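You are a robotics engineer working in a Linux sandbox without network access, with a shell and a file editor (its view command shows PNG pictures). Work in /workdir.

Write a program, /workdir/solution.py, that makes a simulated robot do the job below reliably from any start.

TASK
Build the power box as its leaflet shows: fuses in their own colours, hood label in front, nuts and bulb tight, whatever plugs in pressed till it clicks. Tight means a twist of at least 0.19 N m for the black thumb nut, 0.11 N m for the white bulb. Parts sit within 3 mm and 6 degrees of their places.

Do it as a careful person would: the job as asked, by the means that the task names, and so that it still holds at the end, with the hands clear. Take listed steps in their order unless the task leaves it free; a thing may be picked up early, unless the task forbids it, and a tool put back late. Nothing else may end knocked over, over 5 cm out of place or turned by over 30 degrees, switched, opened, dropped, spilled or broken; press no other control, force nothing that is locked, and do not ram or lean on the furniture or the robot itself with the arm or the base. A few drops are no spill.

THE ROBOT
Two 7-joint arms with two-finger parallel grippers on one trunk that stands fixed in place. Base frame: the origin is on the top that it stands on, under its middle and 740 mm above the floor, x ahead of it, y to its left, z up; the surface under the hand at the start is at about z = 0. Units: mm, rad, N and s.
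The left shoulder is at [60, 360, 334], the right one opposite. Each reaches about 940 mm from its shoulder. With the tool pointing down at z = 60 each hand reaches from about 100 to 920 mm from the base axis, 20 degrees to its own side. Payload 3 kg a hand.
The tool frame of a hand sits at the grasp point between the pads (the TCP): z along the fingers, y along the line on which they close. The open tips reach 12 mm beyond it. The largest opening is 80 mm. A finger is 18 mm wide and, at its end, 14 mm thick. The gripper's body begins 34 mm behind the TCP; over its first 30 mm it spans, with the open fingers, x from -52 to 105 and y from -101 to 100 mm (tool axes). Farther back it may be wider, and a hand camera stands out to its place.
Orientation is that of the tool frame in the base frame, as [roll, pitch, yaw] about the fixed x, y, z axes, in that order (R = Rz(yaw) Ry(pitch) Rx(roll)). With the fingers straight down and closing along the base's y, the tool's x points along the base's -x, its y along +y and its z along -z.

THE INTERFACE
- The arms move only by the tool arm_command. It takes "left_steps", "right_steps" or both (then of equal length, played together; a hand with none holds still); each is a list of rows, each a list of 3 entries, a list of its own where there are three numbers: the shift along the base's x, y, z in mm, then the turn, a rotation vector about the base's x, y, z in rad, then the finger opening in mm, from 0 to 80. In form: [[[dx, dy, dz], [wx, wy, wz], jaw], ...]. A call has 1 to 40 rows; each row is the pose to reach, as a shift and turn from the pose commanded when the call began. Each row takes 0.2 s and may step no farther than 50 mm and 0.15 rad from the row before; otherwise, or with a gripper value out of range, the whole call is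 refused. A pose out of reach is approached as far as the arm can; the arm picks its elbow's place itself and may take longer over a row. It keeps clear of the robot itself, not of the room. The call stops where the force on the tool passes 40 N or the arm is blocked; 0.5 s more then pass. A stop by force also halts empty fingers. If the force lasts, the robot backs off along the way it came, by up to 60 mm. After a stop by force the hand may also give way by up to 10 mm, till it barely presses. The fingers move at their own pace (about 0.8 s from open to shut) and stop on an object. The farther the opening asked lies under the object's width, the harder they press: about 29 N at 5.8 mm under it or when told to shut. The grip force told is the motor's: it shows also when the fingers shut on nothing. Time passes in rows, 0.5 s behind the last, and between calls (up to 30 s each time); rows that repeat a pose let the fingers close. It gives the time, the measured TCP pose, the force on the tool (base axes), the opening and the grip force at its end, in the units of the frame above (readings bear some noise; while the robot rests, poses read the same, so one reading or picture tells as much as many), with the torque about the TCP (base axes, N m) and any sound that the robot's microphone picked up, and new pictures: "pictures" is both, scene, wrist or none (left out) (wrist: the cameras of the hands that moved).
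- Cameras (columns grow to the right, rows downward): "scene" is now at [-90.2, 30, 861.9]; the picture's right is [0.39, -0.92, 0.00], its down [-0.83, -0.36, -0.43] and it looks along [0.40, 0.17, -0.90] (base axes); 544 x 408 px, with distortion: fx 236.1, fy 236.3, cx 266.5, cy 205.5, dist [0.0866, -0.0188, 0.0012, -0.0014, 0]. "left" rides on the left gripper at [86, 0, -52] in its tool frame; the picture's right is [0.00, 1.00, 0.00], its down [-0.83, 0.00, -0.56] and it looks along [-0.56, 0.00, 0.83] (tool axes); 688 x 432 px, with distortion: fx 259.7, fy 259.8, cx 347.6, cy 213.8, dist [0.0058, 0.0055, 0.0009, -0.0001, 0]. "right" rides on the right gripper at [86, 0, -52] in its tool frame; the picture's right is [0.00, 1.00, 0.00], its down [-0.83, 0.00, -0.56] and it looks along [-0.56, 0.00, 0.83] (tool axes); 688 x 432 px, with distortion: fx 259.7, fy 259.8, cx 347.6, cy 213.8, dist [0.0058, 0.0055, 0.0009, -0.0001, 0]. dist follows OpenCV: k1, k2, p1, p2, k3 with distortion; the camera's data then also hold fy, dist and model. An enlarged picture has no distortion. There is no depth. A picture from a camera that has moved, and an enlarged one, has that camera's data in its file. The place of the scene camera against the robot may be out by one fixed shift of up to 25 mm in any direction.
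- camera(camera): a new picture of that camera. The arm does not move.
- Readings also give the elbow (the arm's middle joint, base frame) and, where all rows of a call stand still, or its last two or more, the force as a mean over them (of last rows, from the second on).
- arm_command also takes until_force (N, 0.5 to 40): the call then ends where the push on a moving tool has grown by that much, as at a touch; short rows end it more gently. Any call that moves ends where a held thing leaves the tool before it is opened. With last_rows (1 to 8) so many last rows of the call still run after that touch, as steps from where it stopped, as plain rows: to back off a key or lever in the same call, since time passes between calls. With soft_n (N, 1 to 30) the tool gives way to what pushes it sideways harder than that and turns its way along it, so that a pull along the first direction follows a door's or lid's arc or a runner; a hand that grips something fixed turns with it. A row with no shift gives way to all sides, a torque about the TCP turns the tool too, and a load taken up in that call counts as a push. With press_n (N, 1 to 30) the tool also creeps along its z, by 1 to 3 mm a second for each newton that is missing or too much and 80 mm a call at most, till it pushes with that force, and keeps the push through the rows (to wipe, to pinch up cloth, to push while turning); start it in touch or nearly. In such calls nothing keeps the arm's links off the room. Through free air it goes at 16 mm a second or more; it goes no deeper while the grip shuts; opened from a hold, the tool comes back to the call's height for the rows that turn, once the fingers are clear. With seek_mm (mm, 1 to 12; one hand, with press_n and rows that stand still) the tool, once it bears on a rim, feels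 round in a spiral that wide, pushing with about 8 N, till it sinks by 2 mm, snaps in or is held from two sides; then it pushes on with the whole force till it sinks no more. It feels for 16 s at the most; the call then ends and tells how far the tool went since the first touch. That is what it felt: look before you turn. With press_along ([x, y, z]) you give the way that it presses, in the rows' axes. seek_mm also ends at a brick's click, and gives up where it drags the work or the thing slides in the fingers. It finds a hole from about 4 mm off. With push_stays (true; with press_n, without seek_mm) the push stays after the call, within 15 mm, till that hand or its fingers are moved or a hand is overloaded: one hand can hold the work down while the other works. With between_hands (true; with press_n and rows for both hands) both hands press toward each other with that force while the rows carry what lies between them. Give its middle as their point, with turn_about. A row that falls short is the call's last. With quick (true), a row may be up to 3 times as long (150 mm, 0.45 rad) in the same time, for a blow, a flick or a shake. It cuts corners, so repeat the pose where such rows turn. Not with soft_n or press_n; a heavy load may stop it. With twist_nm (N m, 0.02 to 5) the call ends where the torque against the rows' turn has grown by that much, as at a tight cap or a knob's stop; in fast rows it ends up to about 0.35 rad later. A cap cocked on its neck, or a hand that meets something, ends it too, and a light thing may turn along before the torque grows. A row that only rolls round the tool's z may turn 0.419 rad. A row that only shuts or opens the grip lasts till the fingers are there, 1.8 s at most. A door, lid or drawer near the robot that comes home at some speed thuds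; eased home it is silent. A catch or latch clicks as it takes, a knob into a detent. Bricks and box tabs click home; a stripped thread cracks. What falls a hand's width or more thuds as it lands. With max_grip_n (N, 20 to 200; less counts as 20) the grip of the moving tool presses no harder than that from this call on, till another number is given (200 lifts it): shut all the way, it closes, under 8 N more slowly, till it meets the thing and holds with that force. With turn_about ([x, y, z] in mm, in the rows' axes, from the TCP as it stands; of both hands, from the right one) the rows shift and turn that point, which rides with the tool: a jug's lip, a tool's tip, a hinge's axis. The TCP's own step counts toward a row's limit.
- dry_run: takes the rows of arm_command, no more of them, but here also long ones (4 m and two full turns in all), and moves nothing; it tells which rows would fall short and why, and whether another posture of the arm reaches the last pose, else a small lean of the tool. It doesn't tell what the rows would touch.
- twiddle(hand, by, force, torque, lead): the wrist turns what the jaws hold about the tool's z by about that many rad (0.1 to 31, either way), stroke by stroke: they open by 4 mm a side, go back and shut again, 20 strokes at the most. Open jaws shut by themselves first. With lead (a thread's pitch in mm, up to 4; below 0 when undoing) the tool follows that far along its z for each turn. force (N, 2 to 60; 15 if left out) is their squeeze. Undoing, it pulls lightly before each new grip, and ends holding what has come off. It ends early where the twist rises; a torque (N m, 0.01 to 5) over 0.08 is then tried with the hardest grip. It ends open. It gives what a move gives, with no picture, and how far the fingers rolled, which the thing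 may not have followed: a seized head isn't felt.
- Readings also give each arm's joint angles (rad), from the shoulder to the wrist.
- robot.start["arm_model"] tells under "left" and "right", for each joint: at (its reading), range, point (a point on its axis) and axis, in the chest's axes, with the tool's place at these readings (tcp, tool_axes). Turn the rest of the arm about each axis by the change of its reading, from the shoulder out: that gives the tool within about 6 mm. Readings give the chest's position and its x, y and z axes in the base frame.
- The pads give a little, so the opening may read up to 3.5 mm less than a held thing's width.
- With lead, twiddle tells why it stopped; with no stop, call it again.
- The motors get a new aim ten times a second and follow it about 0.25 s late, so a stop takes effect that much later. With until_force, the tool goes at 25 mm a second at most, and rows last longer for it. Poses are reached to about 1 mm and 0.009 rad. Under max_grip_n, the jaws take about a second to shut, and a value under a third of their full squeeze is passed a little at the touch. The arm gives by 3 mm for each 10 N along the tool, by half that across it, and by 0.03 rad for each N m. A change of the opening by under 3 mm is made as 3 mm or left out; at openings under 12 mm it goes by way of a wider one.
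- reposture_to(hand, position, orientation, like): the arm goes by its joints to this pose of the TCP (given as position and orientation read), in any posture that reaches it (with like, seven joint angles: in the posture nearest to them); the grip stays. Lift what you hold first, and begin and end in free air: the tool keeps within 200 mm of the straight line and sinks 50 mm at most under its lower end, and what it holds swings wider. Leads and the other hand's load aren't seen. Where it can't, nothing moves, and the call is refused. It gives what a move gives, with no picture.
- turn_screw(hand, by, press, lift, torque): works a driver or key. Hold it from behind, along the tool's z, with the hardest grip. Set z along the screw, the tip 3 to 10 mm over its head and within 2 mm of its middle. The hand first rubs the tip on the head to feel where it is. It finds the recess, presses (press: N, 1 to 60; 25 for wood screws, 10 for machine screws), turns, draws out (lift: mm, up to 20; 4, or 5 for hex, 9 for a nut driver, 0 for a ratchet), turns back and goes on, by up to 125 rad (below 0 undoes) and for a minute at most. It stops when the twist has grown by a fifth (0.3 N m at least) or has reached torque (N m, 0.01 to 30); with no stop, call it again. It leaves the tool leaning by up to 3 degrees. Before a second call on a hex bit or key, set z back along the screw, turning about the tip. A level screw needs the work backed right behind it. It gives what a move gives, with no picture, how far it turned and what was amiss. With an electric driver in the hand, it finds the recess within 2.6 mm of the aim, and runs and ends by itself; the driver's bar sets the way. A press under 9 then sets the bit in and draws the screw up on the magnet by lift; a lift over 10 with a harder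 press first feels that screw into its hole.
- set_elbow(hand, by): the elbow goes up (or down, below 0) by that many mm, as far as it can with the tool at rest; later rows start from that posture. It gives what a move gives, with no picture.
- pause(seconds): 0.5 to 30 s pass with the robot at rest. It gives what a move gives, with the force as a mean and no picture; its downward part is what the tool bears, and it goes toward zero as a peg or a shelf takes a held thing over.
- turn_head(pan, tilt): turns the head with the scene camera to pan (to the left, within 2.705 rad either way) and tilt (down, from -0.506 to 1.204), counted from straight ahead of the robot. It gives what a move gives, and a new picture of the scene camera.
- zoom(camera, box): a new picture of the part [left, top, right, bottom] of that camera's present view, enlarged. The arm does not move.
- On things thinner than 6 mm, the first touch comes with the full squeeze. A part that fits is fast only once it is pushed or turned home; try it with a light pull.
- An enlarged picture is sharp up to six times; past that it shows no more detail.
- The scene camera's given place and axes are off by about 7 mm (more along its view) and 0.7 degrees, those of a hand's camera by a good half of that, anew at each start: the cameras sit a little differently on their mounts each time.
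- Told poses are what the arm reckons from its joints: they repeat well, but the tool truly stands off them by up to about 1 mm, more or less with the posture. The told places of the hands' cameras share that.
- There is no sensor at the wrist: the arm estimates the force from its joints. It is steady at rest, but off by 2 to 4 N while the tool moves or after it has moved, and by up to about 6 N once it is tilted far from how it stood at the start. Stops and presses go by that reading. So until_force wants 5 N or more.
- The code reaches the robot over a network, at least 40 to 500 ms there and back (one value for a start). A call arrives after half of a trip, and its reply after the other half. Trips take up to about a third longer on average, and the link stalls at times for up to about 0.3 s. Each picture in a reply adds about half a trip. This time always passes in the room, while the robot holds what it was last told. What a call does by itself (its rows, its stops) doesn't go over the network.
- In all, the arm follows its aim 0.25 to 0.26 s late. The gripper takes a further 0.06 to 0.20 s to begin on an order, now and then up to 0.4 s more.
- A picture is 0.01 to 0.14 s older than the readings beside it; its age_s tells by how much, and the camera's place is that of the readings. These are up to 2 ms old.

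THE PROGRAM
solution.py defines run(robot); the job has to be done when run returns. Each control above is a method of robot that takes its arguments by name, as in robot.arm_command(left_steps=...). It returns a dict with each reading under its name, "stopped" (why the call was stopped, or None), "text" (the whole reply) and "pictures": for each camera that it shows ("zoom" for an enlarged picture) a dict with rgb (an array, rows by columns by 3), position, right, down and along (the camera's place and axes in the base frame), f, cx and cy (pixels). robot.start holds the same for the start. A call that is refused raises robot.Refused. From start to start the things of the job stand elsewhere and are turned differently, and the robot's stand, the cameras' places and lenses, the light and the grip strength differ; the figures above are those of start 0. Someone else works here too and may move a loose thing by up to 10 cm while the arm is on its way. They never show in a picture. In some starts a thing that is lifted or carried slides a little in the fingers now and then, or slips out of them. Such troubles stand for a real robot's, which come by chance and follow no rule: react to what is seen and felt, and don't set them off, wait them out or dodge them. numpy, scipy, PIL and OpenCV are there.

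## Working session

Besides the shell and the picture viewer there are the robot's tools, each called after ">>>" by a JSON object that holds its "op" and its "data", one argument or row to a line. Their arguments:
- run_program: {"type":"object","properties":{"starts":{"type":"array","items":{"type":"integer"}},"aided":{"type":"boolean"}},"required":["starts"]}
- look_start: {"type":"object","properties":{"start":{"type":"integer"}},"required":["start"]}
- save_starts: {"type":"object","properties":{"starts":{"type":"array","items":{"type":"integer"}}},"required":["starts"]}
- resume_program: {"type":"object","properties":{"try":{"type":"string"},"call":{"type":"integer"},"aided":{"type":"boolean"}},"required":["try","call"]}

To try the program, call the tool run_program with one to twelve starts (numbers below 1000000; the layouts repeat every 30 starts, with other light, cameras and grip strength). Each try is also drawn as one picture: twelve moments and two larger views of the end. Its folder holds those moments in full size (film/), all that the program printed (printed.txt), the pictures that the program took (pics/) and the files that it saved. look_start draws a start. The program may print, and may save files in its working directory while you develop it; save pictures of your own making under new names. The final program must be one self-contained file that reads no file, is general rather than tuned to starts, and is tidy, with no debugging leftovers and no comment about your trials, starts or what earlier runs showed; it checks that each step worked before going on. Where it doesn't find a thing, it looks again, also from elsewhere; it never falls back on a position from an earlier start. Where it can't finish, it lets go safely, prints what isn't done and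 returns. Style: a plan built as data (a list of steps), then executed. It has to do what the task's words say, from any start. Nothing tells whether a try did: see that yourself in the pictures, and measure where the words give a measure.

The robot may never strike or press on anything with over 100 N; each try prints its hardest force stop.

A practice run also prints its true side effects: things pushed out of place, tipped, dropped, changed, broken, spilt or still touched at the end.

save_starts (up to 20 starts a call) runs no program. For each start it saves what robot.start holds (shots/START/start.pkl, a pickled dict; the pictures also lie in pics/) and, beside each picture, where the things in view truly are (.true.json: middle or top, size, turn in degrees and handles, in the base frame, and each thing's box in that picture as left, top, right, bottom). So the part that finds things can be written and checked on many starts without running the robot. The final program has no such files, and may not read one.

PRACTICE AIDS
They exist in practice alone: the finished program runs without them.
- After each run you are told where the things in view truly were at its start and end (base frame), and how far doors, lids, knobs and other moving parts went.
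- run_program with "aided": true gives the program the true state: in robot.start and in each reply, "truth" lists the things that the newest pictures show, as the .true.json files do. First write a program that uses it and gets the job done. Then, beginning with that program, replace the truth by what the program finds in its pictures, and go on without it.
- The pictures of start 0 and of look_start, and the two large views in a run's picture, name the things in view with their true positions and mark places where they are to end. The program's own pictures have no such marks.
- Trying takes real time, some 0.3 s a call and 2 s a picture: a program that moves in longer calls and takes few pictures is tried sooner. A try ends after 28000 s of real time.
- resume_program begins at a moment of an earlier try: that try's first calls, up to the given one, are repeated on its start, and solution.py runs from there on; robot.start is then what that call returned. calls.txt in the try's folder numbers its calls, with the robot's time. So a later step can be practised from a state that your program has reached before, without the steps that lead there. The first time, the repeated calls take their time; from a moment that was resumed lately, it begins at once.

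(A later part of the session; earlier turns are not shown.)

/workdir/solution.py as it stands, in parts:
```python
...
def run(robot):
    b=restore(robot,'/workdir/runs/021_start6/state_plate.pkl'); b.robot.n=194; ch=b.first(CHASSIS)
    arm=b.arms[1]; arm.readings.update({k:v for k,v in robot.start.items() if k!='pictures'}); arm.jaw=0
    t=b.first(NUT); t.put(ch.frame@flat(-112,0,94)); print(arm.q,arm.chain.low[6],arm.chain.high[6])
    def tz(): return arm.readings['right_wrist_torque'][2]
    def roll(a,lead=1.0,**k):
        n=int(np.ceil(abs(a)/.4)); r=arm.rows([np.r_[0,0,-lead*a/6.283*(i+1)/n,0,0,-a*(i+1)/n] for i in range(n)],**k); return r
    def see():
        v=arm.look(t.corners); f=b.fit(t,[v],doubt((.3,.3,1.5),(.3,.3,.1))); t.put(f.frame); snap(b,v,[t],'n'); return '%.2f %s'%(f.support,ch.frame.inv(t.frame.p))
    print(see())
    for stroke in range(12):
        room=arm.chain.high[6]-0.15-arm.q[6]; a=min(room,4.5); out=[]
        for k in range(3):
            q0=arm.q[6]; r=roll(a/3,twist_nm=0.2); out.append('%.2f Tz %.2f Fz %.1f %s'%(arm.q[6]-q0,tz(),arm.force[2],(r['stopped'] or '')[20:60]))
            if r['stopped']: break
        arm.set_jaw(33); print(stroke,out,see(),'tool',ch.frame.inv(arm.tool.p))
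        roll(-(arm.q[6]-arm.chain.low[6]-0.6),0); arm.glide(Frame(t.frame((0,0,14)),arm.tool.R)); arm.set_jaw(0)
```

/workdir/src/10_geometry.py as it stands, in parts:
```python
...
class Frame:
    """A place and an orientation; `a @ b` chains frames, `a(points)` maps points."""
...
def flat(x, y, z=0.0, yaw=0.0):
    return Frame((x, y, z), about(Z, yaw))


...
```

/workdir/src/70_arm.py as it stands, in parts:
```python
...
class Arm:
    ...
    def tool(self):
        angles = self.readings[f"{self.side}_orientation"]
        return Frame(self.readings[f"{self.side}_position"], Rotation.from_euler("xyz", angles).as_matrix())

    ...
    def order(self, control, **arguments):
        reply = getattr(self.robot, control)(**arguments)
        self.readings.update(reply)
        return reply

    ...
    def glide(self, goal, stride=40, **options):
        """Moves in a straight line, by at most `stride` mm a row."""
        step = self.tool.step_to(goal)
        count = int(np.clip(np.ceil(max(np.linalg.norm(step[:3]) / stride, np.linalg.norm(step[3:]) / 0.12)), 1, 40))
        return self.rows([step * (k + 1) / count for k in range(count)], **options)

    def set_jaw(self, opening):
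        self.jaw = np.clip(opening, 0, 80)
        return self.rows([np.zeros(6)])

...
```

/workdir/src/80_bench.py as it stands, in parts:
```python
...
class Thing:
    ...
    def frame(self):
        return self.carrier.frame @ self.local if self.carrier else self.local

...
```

```bash
cd /workdir; grep -v zoom runs/022_start6/log.txt | tail -24 | cut -c1-330; python - <<'EOF'
s=open('solution.py').read()
a=s.index("    print(see())")
s=s[:a].replace('n=194','n=260')+'''    t.put(ch.frame@flat(-112,0,88.5))
    for i in range(26):
        a=.25 if i<14 else .06
        r=roll(a,0); print(i,'yaw %.1f Tz %.2f'%(arm.tool.yaw,tz()),arm.force,arm.opening,r.get('heard'),r['stopped'])
        if i in(13,25):
            arm.set_jaw(33); print('open Tz',tz(),arm.tool.yaw); arm.set_jaw(0)
'''
open('solution.py','w').write(s)
EOF
```

```text
257 arm_co r 1x(0.0 0.4 -0.0 r0.0 j33) -> t 338.9 [316.2, 189.8, 102.0] F [-0.8, 0.2, 1.5] Tz -0.12 w 32.6 0.0  
258 arm_co r 1x(0.0 0.0 0.0 r0.0 j0) -> t 340.1 [316.5, 189.5, 102.0] F [0.4, -1.5, 1.9] Tz -0.14 w 25.2 34.6  
259 arm_co r 4x(0.0 0.0 -0.2 r85.7 j0) twist_nm=0.2 -> t 341.8 [316.2, 190.1, 101.6] F [0.0, 1.0, 1.8] Tz -0.13 w 25.2 33.7  
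260 arm_co r 4x(0.0 0.0 -0.2 r85.7 j0) twist_nm=0.2 -> t 343.3 [316.0, 190.3, 101.2] F [1.7, -1.4, 2.2] Tz -0.18 w 25.2 34.5  
261 arm_co r 4x(0.0 0.0 -0.2 r85.7 j0) twist_nm=0.2 -> t 344.9 [316.0, 190.1, 101.1] F [-2.1, -1.0, 1.2] Tz -0.28 w 25.2 34.6 ['stopped in row 3 (right hand): the torque grew by the amount asked; the commanded pose is now the measured one'] ['stopped in row 3 (ri']
262 arm_co r 1x(0.0 0.0 0.0 r0.0 j33) -> t 346.1 [316.0, 190.2, 101.1] F [-1.7, 0.1, 0.8] Tz -0.32 w 33.1 0.0  
264 arm_co r 10x(0.0 0.0 -0.0 r219.4 j33) -> t 349.4 [315.8, 190.4, 101.1] F [-1.9, -0.3, -0.1] Tz -0.2 w 33.1 0.1  
265 arm_co r 1x(0.6 -0.4 0.5 r0.0 j33) -> t 350.5 [316.4, 189.4, 102.1] F [-1.8, 0.6, -0.4] Tz -0.09 w 33.1 0.1  
266 arm_co r 1x(0.0 0.0 0.0 r0.0 j0) -> t 351.7 [316.3, 189.5, 102.0] F [-2.6, 0.7, 0.0] Tz -0.11 w 24.7 33.5  
267 arm_co r 4x(0.0 0.0 -0.2 r85.9 j0) twist_nm=0.2 -> t 353.0 [316.5, 189.9, 101.9] F [1.7, 1.5, 1.8] Tz -0.12 w 24.7 33.8 ['stopped in row 3 (right hand): the torque grew by the amount asked; the commanded pose is now the measured one'] ['stopped in row 3 (ri']
268 arm_co r 1x(0.0 0.0 0.0 r0.0 j33) -> t 354.2 [316.5, 189.8, 101.9] F [1.0, -0.8, 1.6] Tz -0.07 w 32.6 0.1  
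270 arm_co r 3x(0.0 0.0 -0.0 r50.1 j33) -> t 356.2 [315.9, 189.5, 101.9] F [-0.4, -0.4, 0.0] Tz -0.04 w 32.6 0.2  
271 arm_co r 1x(0.7 0.4 -0.7 r0.0 j33) -> t 357.2 [316.8, 190.5, 100.7] F [0.2, -0.9, 0.1] Tz 0.04 w 32.6 0.0  
272 arm_co r 1x(0.0 0.0 0.0 r0.0 j0) -> t 358.4 [317.3, 190.2, 100.8] F [2.4, -1.9, 1.0] Tz 0.17 w 25.2 34.2  
273 arm_co r 4x(0.0 0.0 -0.2 r85.9 j0) twist_nm=0.2 -> t 359.4 [317.3, 190.3, 100.7] F [-0.3, -1.6, 1.1] Tz 0.01 w 25.0 34.3 ['stopped in row 2 (right hand): the torque grew by the amount asked; the commanded pose is now the measured one'] ['stopped in row 2 (ri']
274 arm_co r 1x(0.0 0.0 0.0 r0.0 j33) -> t 360.6 [317.2, 190.4, 100.6] F [0.1, -1.1, 0.5] Tz -0.02 w 32.9 0.1  
276 arm_co r 1x(0.0 0.0 -0.0 r6.4 j33) -> t 362.2 [317.1, 190.6, 100.8] F [-0.8, 0.4, 0.8] Tz -0.16 w 32.9 0.1  
277 arm_co r 1x(0.0 -0.9 1.4 r0.0 j33) -> t 363.2 [317.6, 189.5, 101.7] F [-0.3, -0.1, 1.0] Tz -0.23 w 32.9 0.2  
278 arm_co r 1x(0.0 0.0 0.0 r0.0 j0) -> t 364.4 [316.8, 189.7, 101.7] F [-3.0, 1.1, 0.9] Tz -0.19 w 25.2 33.4  
279 arm_co r 4x(0.0 0.0 -0.2 r85.9 j0) twist_nm=0.2 -> t 365.5 [316.7, 189.6, 101.6] F [-1.2, -0.4, 1.5] Tz -0.14 w 24.7 34.2 ['stopped in row 2 (right hand): the torque grew by the amount asked; the commanded pose is now the measured one'] ['stopped in row 2 (ri']
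280 arm_co r 1x(0.0 0.0 0.0 r0.0 j33) -> t 366.8 [316.7, 189.7, 101.6] F [-0.6, -0.2, 1.3] Tz -0.13 w 32.6 0.1  
282 arm_co r 1x(0.0 0.0 -0.0 r4.8 j33) -> t 368.4 [316.8, 189.7, 101.7] F [-1.8, -2.4, 0.6] Tz -0.11 w 32.6 0.1  
283 arm_co r 1x(0.3 0.4 0.7 r0.0 j33) -> t 369.4 [316.7, 189.8, 102.6] F [-1.4, -2.9, 1.0] Tz -0.28 w 32.6 0.1  
284 arm_co r 1x(0.0 0.0 0.0 r0.0 j0) -> t 370.6 [316.8, 189.8, 102.5] F [-1.0, -2.2, 1.0] Tz -0.3 w 24.7 33.9  
```

>>> {"op": "resume_program", "data": {
  "try": "runs/022_start6",
  "call": 260
}}

```text
start 6: the program ran to its end; ended at 376 s after 30 calls; force stops 0; side effects: bb nut is still touched; picture: runs/023_start6/film.png
truly, at the start (base frame, mm): power box chassis middle [312.0, 78.0, 51.0], turned -92.0 degrees; large blue cell middle [166.0, 91.0, 34.0], turned 48.0 degrees; large blue cell middle [136.0, -80.0, 34.0], turned 129.0 degrees; large blue cell middle [109.0, -218.0, 34.0], turned 75.0 degrees; large blue cell middle [49.0, -115.0, 34.0], turned 56.0 degrees; large blue cell middle [517.0, -337.0, 34.0], turned -159.0 degrees; large blue cell middle [283.0, -196.0, 34.0], turned 116.0 degrees; contact plate middle [460.0, 248.0, 9.0], turned -89.0 degrees; red fuse middle [469.0, -6.0, 25.0], turned -93.0 degrees; blue fuse middle [465.0, -66.0, 25.0], turned -93.0 degrees; yellow relay middle [551.0, -159.0, 20.0], turned -132.0 degrees; charger board middle [459.0, -174.0, 34.0], turned -93.0 degrees; black thumb nut middle [434.0, 107.0, 8.0], turned -42.0 degrees; black thumb nut middle [454.0, 56.0, 8.0], turned -81.0 degrees; orange hood middle [273.0, 470.0, 68.0], turned -86.0 degrees; red isolator plug middle [456.0, -225.0, 27.0], turned -93.0 degrees
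truly, at the end (base frame, mm): power box chassis middle [312.0, 78.0, 51.0], turned -92.0 degrees; large blue cell middle [166.0, 91.0, 34.0], turned 48.0 degrees; large blue cell middle [136.0, -80.0, 34.0], turned 129.0 degrees; large blue cell middle [49.0, -115.0, 34.0], turned 56.0 degrees; large blue cell middle [517.0, -337.0, 34.0], turned -159.0 degrees; contact plate middle [313.0, 119.0, 91.0], turned -92.0 degrees; black thumb nut middle [315.0, 190.0, 95.0], turned -58.0 degrees; black thumb nut middle [454.0, 56.0, 8.0], turned -81.0 degrees; orange hood middle [273.0, 470.0, 68.0], turned -86.0 degrees; red isolator plug middle [456.0, -224.0, 27.0], turned -94.0 degrees; power box leaflet middle [625.0, 223.0, 133.0], turned -92.0 degrees; wooden fuse holder middle [464.0, -114.0, 10.0], turned -94.0 degrees
[ 1.6   0.58 -0.48  1.97  0.41  0.71  0.1 ] -3.64774 2.07694
0 yaw -150.9 Tz -0.22 [ 2.  -1.4  1.2] 25.2 None None
1 yaw -165.1 Tz -0.14 [-1.1 -1.9  0.6] 25.2 None None
2 yaw -179.5 Tz -0.14 [-1.3  0.9  0.7] 25.2 None None
3 yaw 166.6 Tz 0.04 [-1.   0.   1.7] 25.2 None None
4 yaw 152.4 Tz 0.06 [0.5 0.6 1.1] 25.2 None None
5 yaw 137.8 Tz 0.11 [-2.9  0.1  0. ] 24.7 None None
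6 yaw 123.8 Tz 0.13 [ 0.3  0.3 -1. ] 24.7 None None
7 yaw 109.4 Tz 0.10 [1.2 1.  2.8] 25.4 None None
8 yaw 94.7 Tz -0.08 [-3.7 -7.3  2.2] 24.7 None None
9 yaw 91.5 Tz 0.09 [-2.6 -5.   1.1] 24.7 None None
10 yaw 91.3 Tz -0.01 [-5.3 -6.7  2.6] 24.7 None None
11 yaw 91.3 Tz -0.01 [-6.9 -7.4  3.3] 24.7 None None
12 yaw 91.2 Tz -0.05 [-3.  -5.1  1.1] 24.7 None None
13 yaw 91.2 Tz -0.11 [-4.9 -6.3  2.1] 24.7 None None
open Tz -0.17 91.21488098482706
14 yaw 91.2 Tz -0.16 [-0.3  0.8  0.8] 24.7 None None
15 yaw 91.3 Tz -0.33 [0.4 0.7 0.7] 24.7 None None
16 yaw 91.3 Tz -0.04 [-2.2 -0.4  1.1] 24.7 None None
17 yaw 91.3 Tz -0.10 [-3.7 -1.3  2.4] 24.7 None None
18 yaw 91.3 Tz -0.07 [-3.7 -1.7  2.8] 24.7 None None
19 yaw 91.3 Tz -0.20 [-0.5  0.4  0.7] 24.7 None None
20 yaw 91.3 Tz -0.04 [-2.5 -0.5  1.3] 24.7 None None
21 yaw 91.3 Tz -0.29 [0.7 1.1 0.5] 24.7 None None
22 yaw 91.3 Tz -0.07 [-0.9  0.6  0.4] 24.7 None None
23 yaw 91.3 Tz -0.23 [-2.2 -0.6  1.5] 24.7 None None
24 yaw 91.3 Tz -0.23 [0.9 1.3 0.5] 24.7 None None
25 yaw 91.3 Tz -0.07 [-3.8 -1.4  2.2] 24.7 None None
open Tz -0.18 91.32947254385323
```

```bash
cd /workdir; python - <<'EOF'
s=open('solution.py').read()
a=s.index("    for i in range(26)")
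s=s[:a]+'''    def back():
        arm.set_jaw(33); roll(-(arm.q[6]-arm.chain.low[6]-0.6),0); arm.glide(Frame(t.frame((0,0,14)),arm.tool.R))
    back(); arm.set_jaw(0)
    def series(n,a):
        out=[]
        for i in range(n): r=roll(a,0); out.append((tz(),arm.opening)); r.get('heard') and print(r['heard'])
        print(np.array(out).T)
    series(20,.2); arm.order('pause',seconds=2); print('paused',tz()); arm.set_jaw(33); print('open',tz())
    back(); series(20,.2); back()
    for nm in (.3,.4,.5,.6,.8):
        arm.set_jaw(0); q0=arm.q[6]; r=roll(.8,0,twist_nm=nm); a=tz(); arm.set_jaw(33); print(nm,'%.2f'%(arm.q[6]-q0),bool(r['stopped']),r.get('heard'),a,tz())
'''
open('solution.py','w').write(s)
EOF
```

```text
(no output)
```

>>> {"op": "resume_program", "data": {
  "try": "runs/022_start6",
  "call": 260
}}

```text
start 6: the program ran to its end; ended at 425 s after 67 calls; force stops 0; side effects: none; picture: runs/024_start6/film.png
truly, at the start (base frame, mm): power box chassis middle [312.0, 78.0, 51.0], turned -92.0 degrees; large blue cell middle [166.0, 91.0, 34.0], turned 48.0 degrees; large blue cell middle [136.0, -80.0, 34.0], turned 129.0 degrees; large blue cell middle [109.0, -218.0, 34.0], turned 75.0 degrees; large blue cell middle [49.0, -115.0, 34.0], turned 56.0 degrees; large blue cell middle [517.0, -337.0, 34.0], turned -159.0 degrees; large blue cell middle [283.0, -196.0, 34.0], turned 116.0 degrees; contact plate middle [460.0, 248.0, 9.0], turned -89.0 degrees; red fuse middle [469.0, -6.0, 25.0], turned -93.0 degrees; blue fuse middle [465.0, -66.0, 25.0], turned -93.0 degrees; yellow relay middle [551.0, -159.0, 20.0], turned -132.0 degrees; charger board middle [459.0, -174.0, 34.0], turned -93.0 degrees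; black thumb nut middle [434.0, 107.0, 8.0], turned -42.0 degrees; black thumb nut middle [454.0, 56.0, 8.0], turned -81.0 degrees; orange hood middle [273.0, 470.0, 68.0], turned -86.0 degrees; red isolator plug middle [456.0, -225.0, 27.0], turned -93.0 degrees
truly, at the end (base frame, mm): power box chassis middle [312.0, 78.0, 51.0], turned -92.0 degrees; large blue cell middle [166.0, 91.0, 34.0], turned 48.0 degrees; large blue cell middle [136.0, -80.0, 34.0], turned 129.0 degrees; large blue cell middle [109.0, -218.0, 34.0], turned 75.0 degrees; large blue cell middle [49.0, -115.0, 34.0], turned 56.0 degrees; contact plate middle [313.0, 119.0, 91.0], turned -92.0 degrees; red fuse middle [268.0, 1.0, 35.0], turned -92.0 degrees; blue fuse middle [352.0, -1.0, 35.0], turned -92.0 degrees; yellow relay middle [310.0, 1.0, 38.0], turned -92.0 degrees; charger board middle [308.0, -41.0, 43.0], turned 88.0 degrees; black thumb nut middle [316.0, 190.0, 95.0], turned -62.0 degrees; black thumb nut middle [454.0, 56.0, 8.0], turned -81.0 degrees; orange hood middle [273.0, 470.0, 68.0], turned -86.0 degrees; power box leaflet middle [625.0, 223.0, 133.0], turned -92.0 degrees; wooden fuse holder middle [464.0, -114.0, 10.0], turned -94.0 degrees
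[ 1.6   0.58 -0.48  1.97  0.41  0.71  0.1 ] -3.64774 2.07694
[[-0.09 -0.21 -0.08 -0.12 -0.07  0.18 -0.04  0.1   0.23  0.09 -0.16  0.4   0.01 -0.04  0.17  0.16  0.21  0.11  0.09  0.19]
 [25.2  25.2  25.2  25.2  25.2  25.2  25.   24.7  24.7  25.2  25.   24.7  25.2  24.7  25.   25.2  24.7  25.2  25.   24.7 ]]
paused 0.07
open -0.13
[[-0.08 -0.11 -0.22 -0.09 -0.12 -0.1  -0.04 -0.05 -0.07 -0.16 -0.06 -0.08 -0.1  -0.05 -0.06 -0.2  -0.06  0.03 -0.09 -0.12]
 [32.6  32.6  32.6  32.6  32.6  32.6  32.6  32.6  32.6  32.6  32.6  32.6  32.6  32.6  32.6  32.6  32.6  32.6  32.6  32.6 ]]
0.3 0.25 True None -0.24 -0.18
0.4 0.32 True None -0.31 -0.16
0.5 0.71 False None 0.17 -0.17
0.6 0.71 False None -0.31 -0.18
0.8 0.70 False None 0.06 -0.05
```

```bash
cd /workdir && ls -la . src dev && wc -l src/*.py
```

```text
.:
total 40
drwxr-xr-x  8 agent agent 4096 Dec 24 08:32 .
drwxr-xr-x 22 root  root  4096 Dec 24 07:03 ..
drwxr-xr-x  4 agent agent 4096 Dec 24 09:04 dev
drwxr-xr-x  2 agent agent 4096 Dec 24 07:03 pics
drwxr-xr-x 36 agent agent 4096 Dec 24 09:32 runs
drwxr-xr-x 32 agent agent 4096 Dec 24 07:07 shots
-rw-r--r--  1 agent agent 3627 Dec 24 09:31 solution.py
drwxr-xr-x  2 agent agent 4096 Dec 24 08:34 src
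drwxr-xr-x  3 agent agent 4096 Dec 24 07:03 start0

dev:
total 684
drwxr-xr-x 4 agent agent   4096 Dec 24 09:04 .
drwxr-xr-x 8 agent agent   4096 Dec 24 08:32 ..
drwxr-xr-x 2 agent agent   4096 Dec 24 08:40 __pycache__
-rw-r--r-- 1 agent agent   2519 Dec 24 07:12 ba.py
-rw-r--r-- 1 agent agent   1410 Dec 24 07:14 ch.json
-rw-r--r-- 1 agent agent    917 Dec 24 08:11 core.py
-rw-r--r-- 1 agent agent   2926 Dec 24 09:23 exp_parts.py
-rw-r--r-- 1 agent agent    440 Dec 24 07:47 fingerC.npy
-rw-r--r-- 1 agent agent   3239 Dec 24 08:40 harness.py
-rw-r--r-- 1 agent agent   2342 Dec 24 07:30 he.json
-rw-r--r-- 1 agent agent    489 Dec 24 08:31 lab.py
-rw-r--r-- 1 agent agent      0 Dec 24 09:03 log.txt
-rw-r--r-- 1 agent agent   1781 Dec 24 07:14 m_ch.py
-rw-r--r-- 1 agent agent   2028 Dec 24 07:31 m_f.py
-rw-r--r-- 1 agent agent   3419 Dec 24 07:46 m_f2.py
-rw-r--r-- 1 agent agent   1420 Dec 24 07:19 m_he.py
-rw-r--r-- 1 agent agent   4308 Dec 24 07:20 m_parts.py
-rw-r--r-- 1 agent agent    966 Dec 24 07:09 mont.py
-rw-r--r-- 1 agent agent    877 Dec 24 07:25 ortho.py
-rw-r--r-- 1 agent agent    296 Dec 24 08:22 pano.py
-rw-r--r-- 1 agent agent   2717 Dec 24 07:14 pfit.py
-rw-r--r-- 1 agent agent 178704 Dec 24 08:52 selfc.pkl
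-rw-r--r-- 1 agent agent    899 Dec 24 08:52 selfc.py
-rw-r--r-- 1 agent agent   2229 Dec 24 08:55 selfc2.py
-rw-r--r-- 1 agent agent 384209 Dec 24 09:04 selfc3.pkl
-rw-r--r-- 1 agent agent   3358 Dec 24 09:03 selfc3.py
-rw-r--r-- 1 agent agent    500 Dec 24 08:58 t.py
-rw-r--r-- 1 agent agent   1667 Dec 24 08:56 t2.py
-rw-r--r-- 1 agent agent    433 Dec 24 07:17 tags.py
-rw-r--r-- 1 agent agent    485 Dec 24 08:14 tr.py
-rw-r--r-- 1 agent agent   1554 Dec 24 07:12 tri.py
-rw-r--r-- 1 agent agent   1602 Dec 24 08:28 tsearch.py
drwxr-xr-x 2 agent agent   4096 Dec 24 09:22 v
-rw-r--r-- 1 agent agent   5761 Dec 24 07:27 xl.py

src:
total 92
drwxr-xr-x 2 agent agent  4096 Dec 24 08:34 .
drwxr-xr-x 8 agent agent  4096 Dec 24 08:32 ..
-rw-r--r-- 1 agent agent 10188 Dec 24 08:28 10_geometry.py
-rw-r--r-- 1 agent agent  9452 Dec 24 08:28 20_view.py
-rw-r--r-- 1 agent agent  4800 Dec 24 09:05 30_kinematics.py
-rw-r--r-- 1 agent agent 10839 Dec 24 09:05 40_parts.py
-rw-r--r-- 1 agent agent  8592 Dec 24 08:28 50_search.py
-rw-r--r-- 1 agent agent 12767 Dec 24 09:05 60_room.py
-rw-r--r-- 1 agent agent  6498 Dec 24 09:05 70_arm.py
-rw-r--r-- 1 agent agent  3455 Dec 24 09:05 80_bench.py
  239 src/10_geometry.py
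  182 src/20_view.py
   89 src/30_kinematics.py
  212 src/40_parts.py
  154 src/50_search.py
  243 src/60_room.py
  143 src/70_arm.py
   90 src/80_bench.py
 1352 total
```

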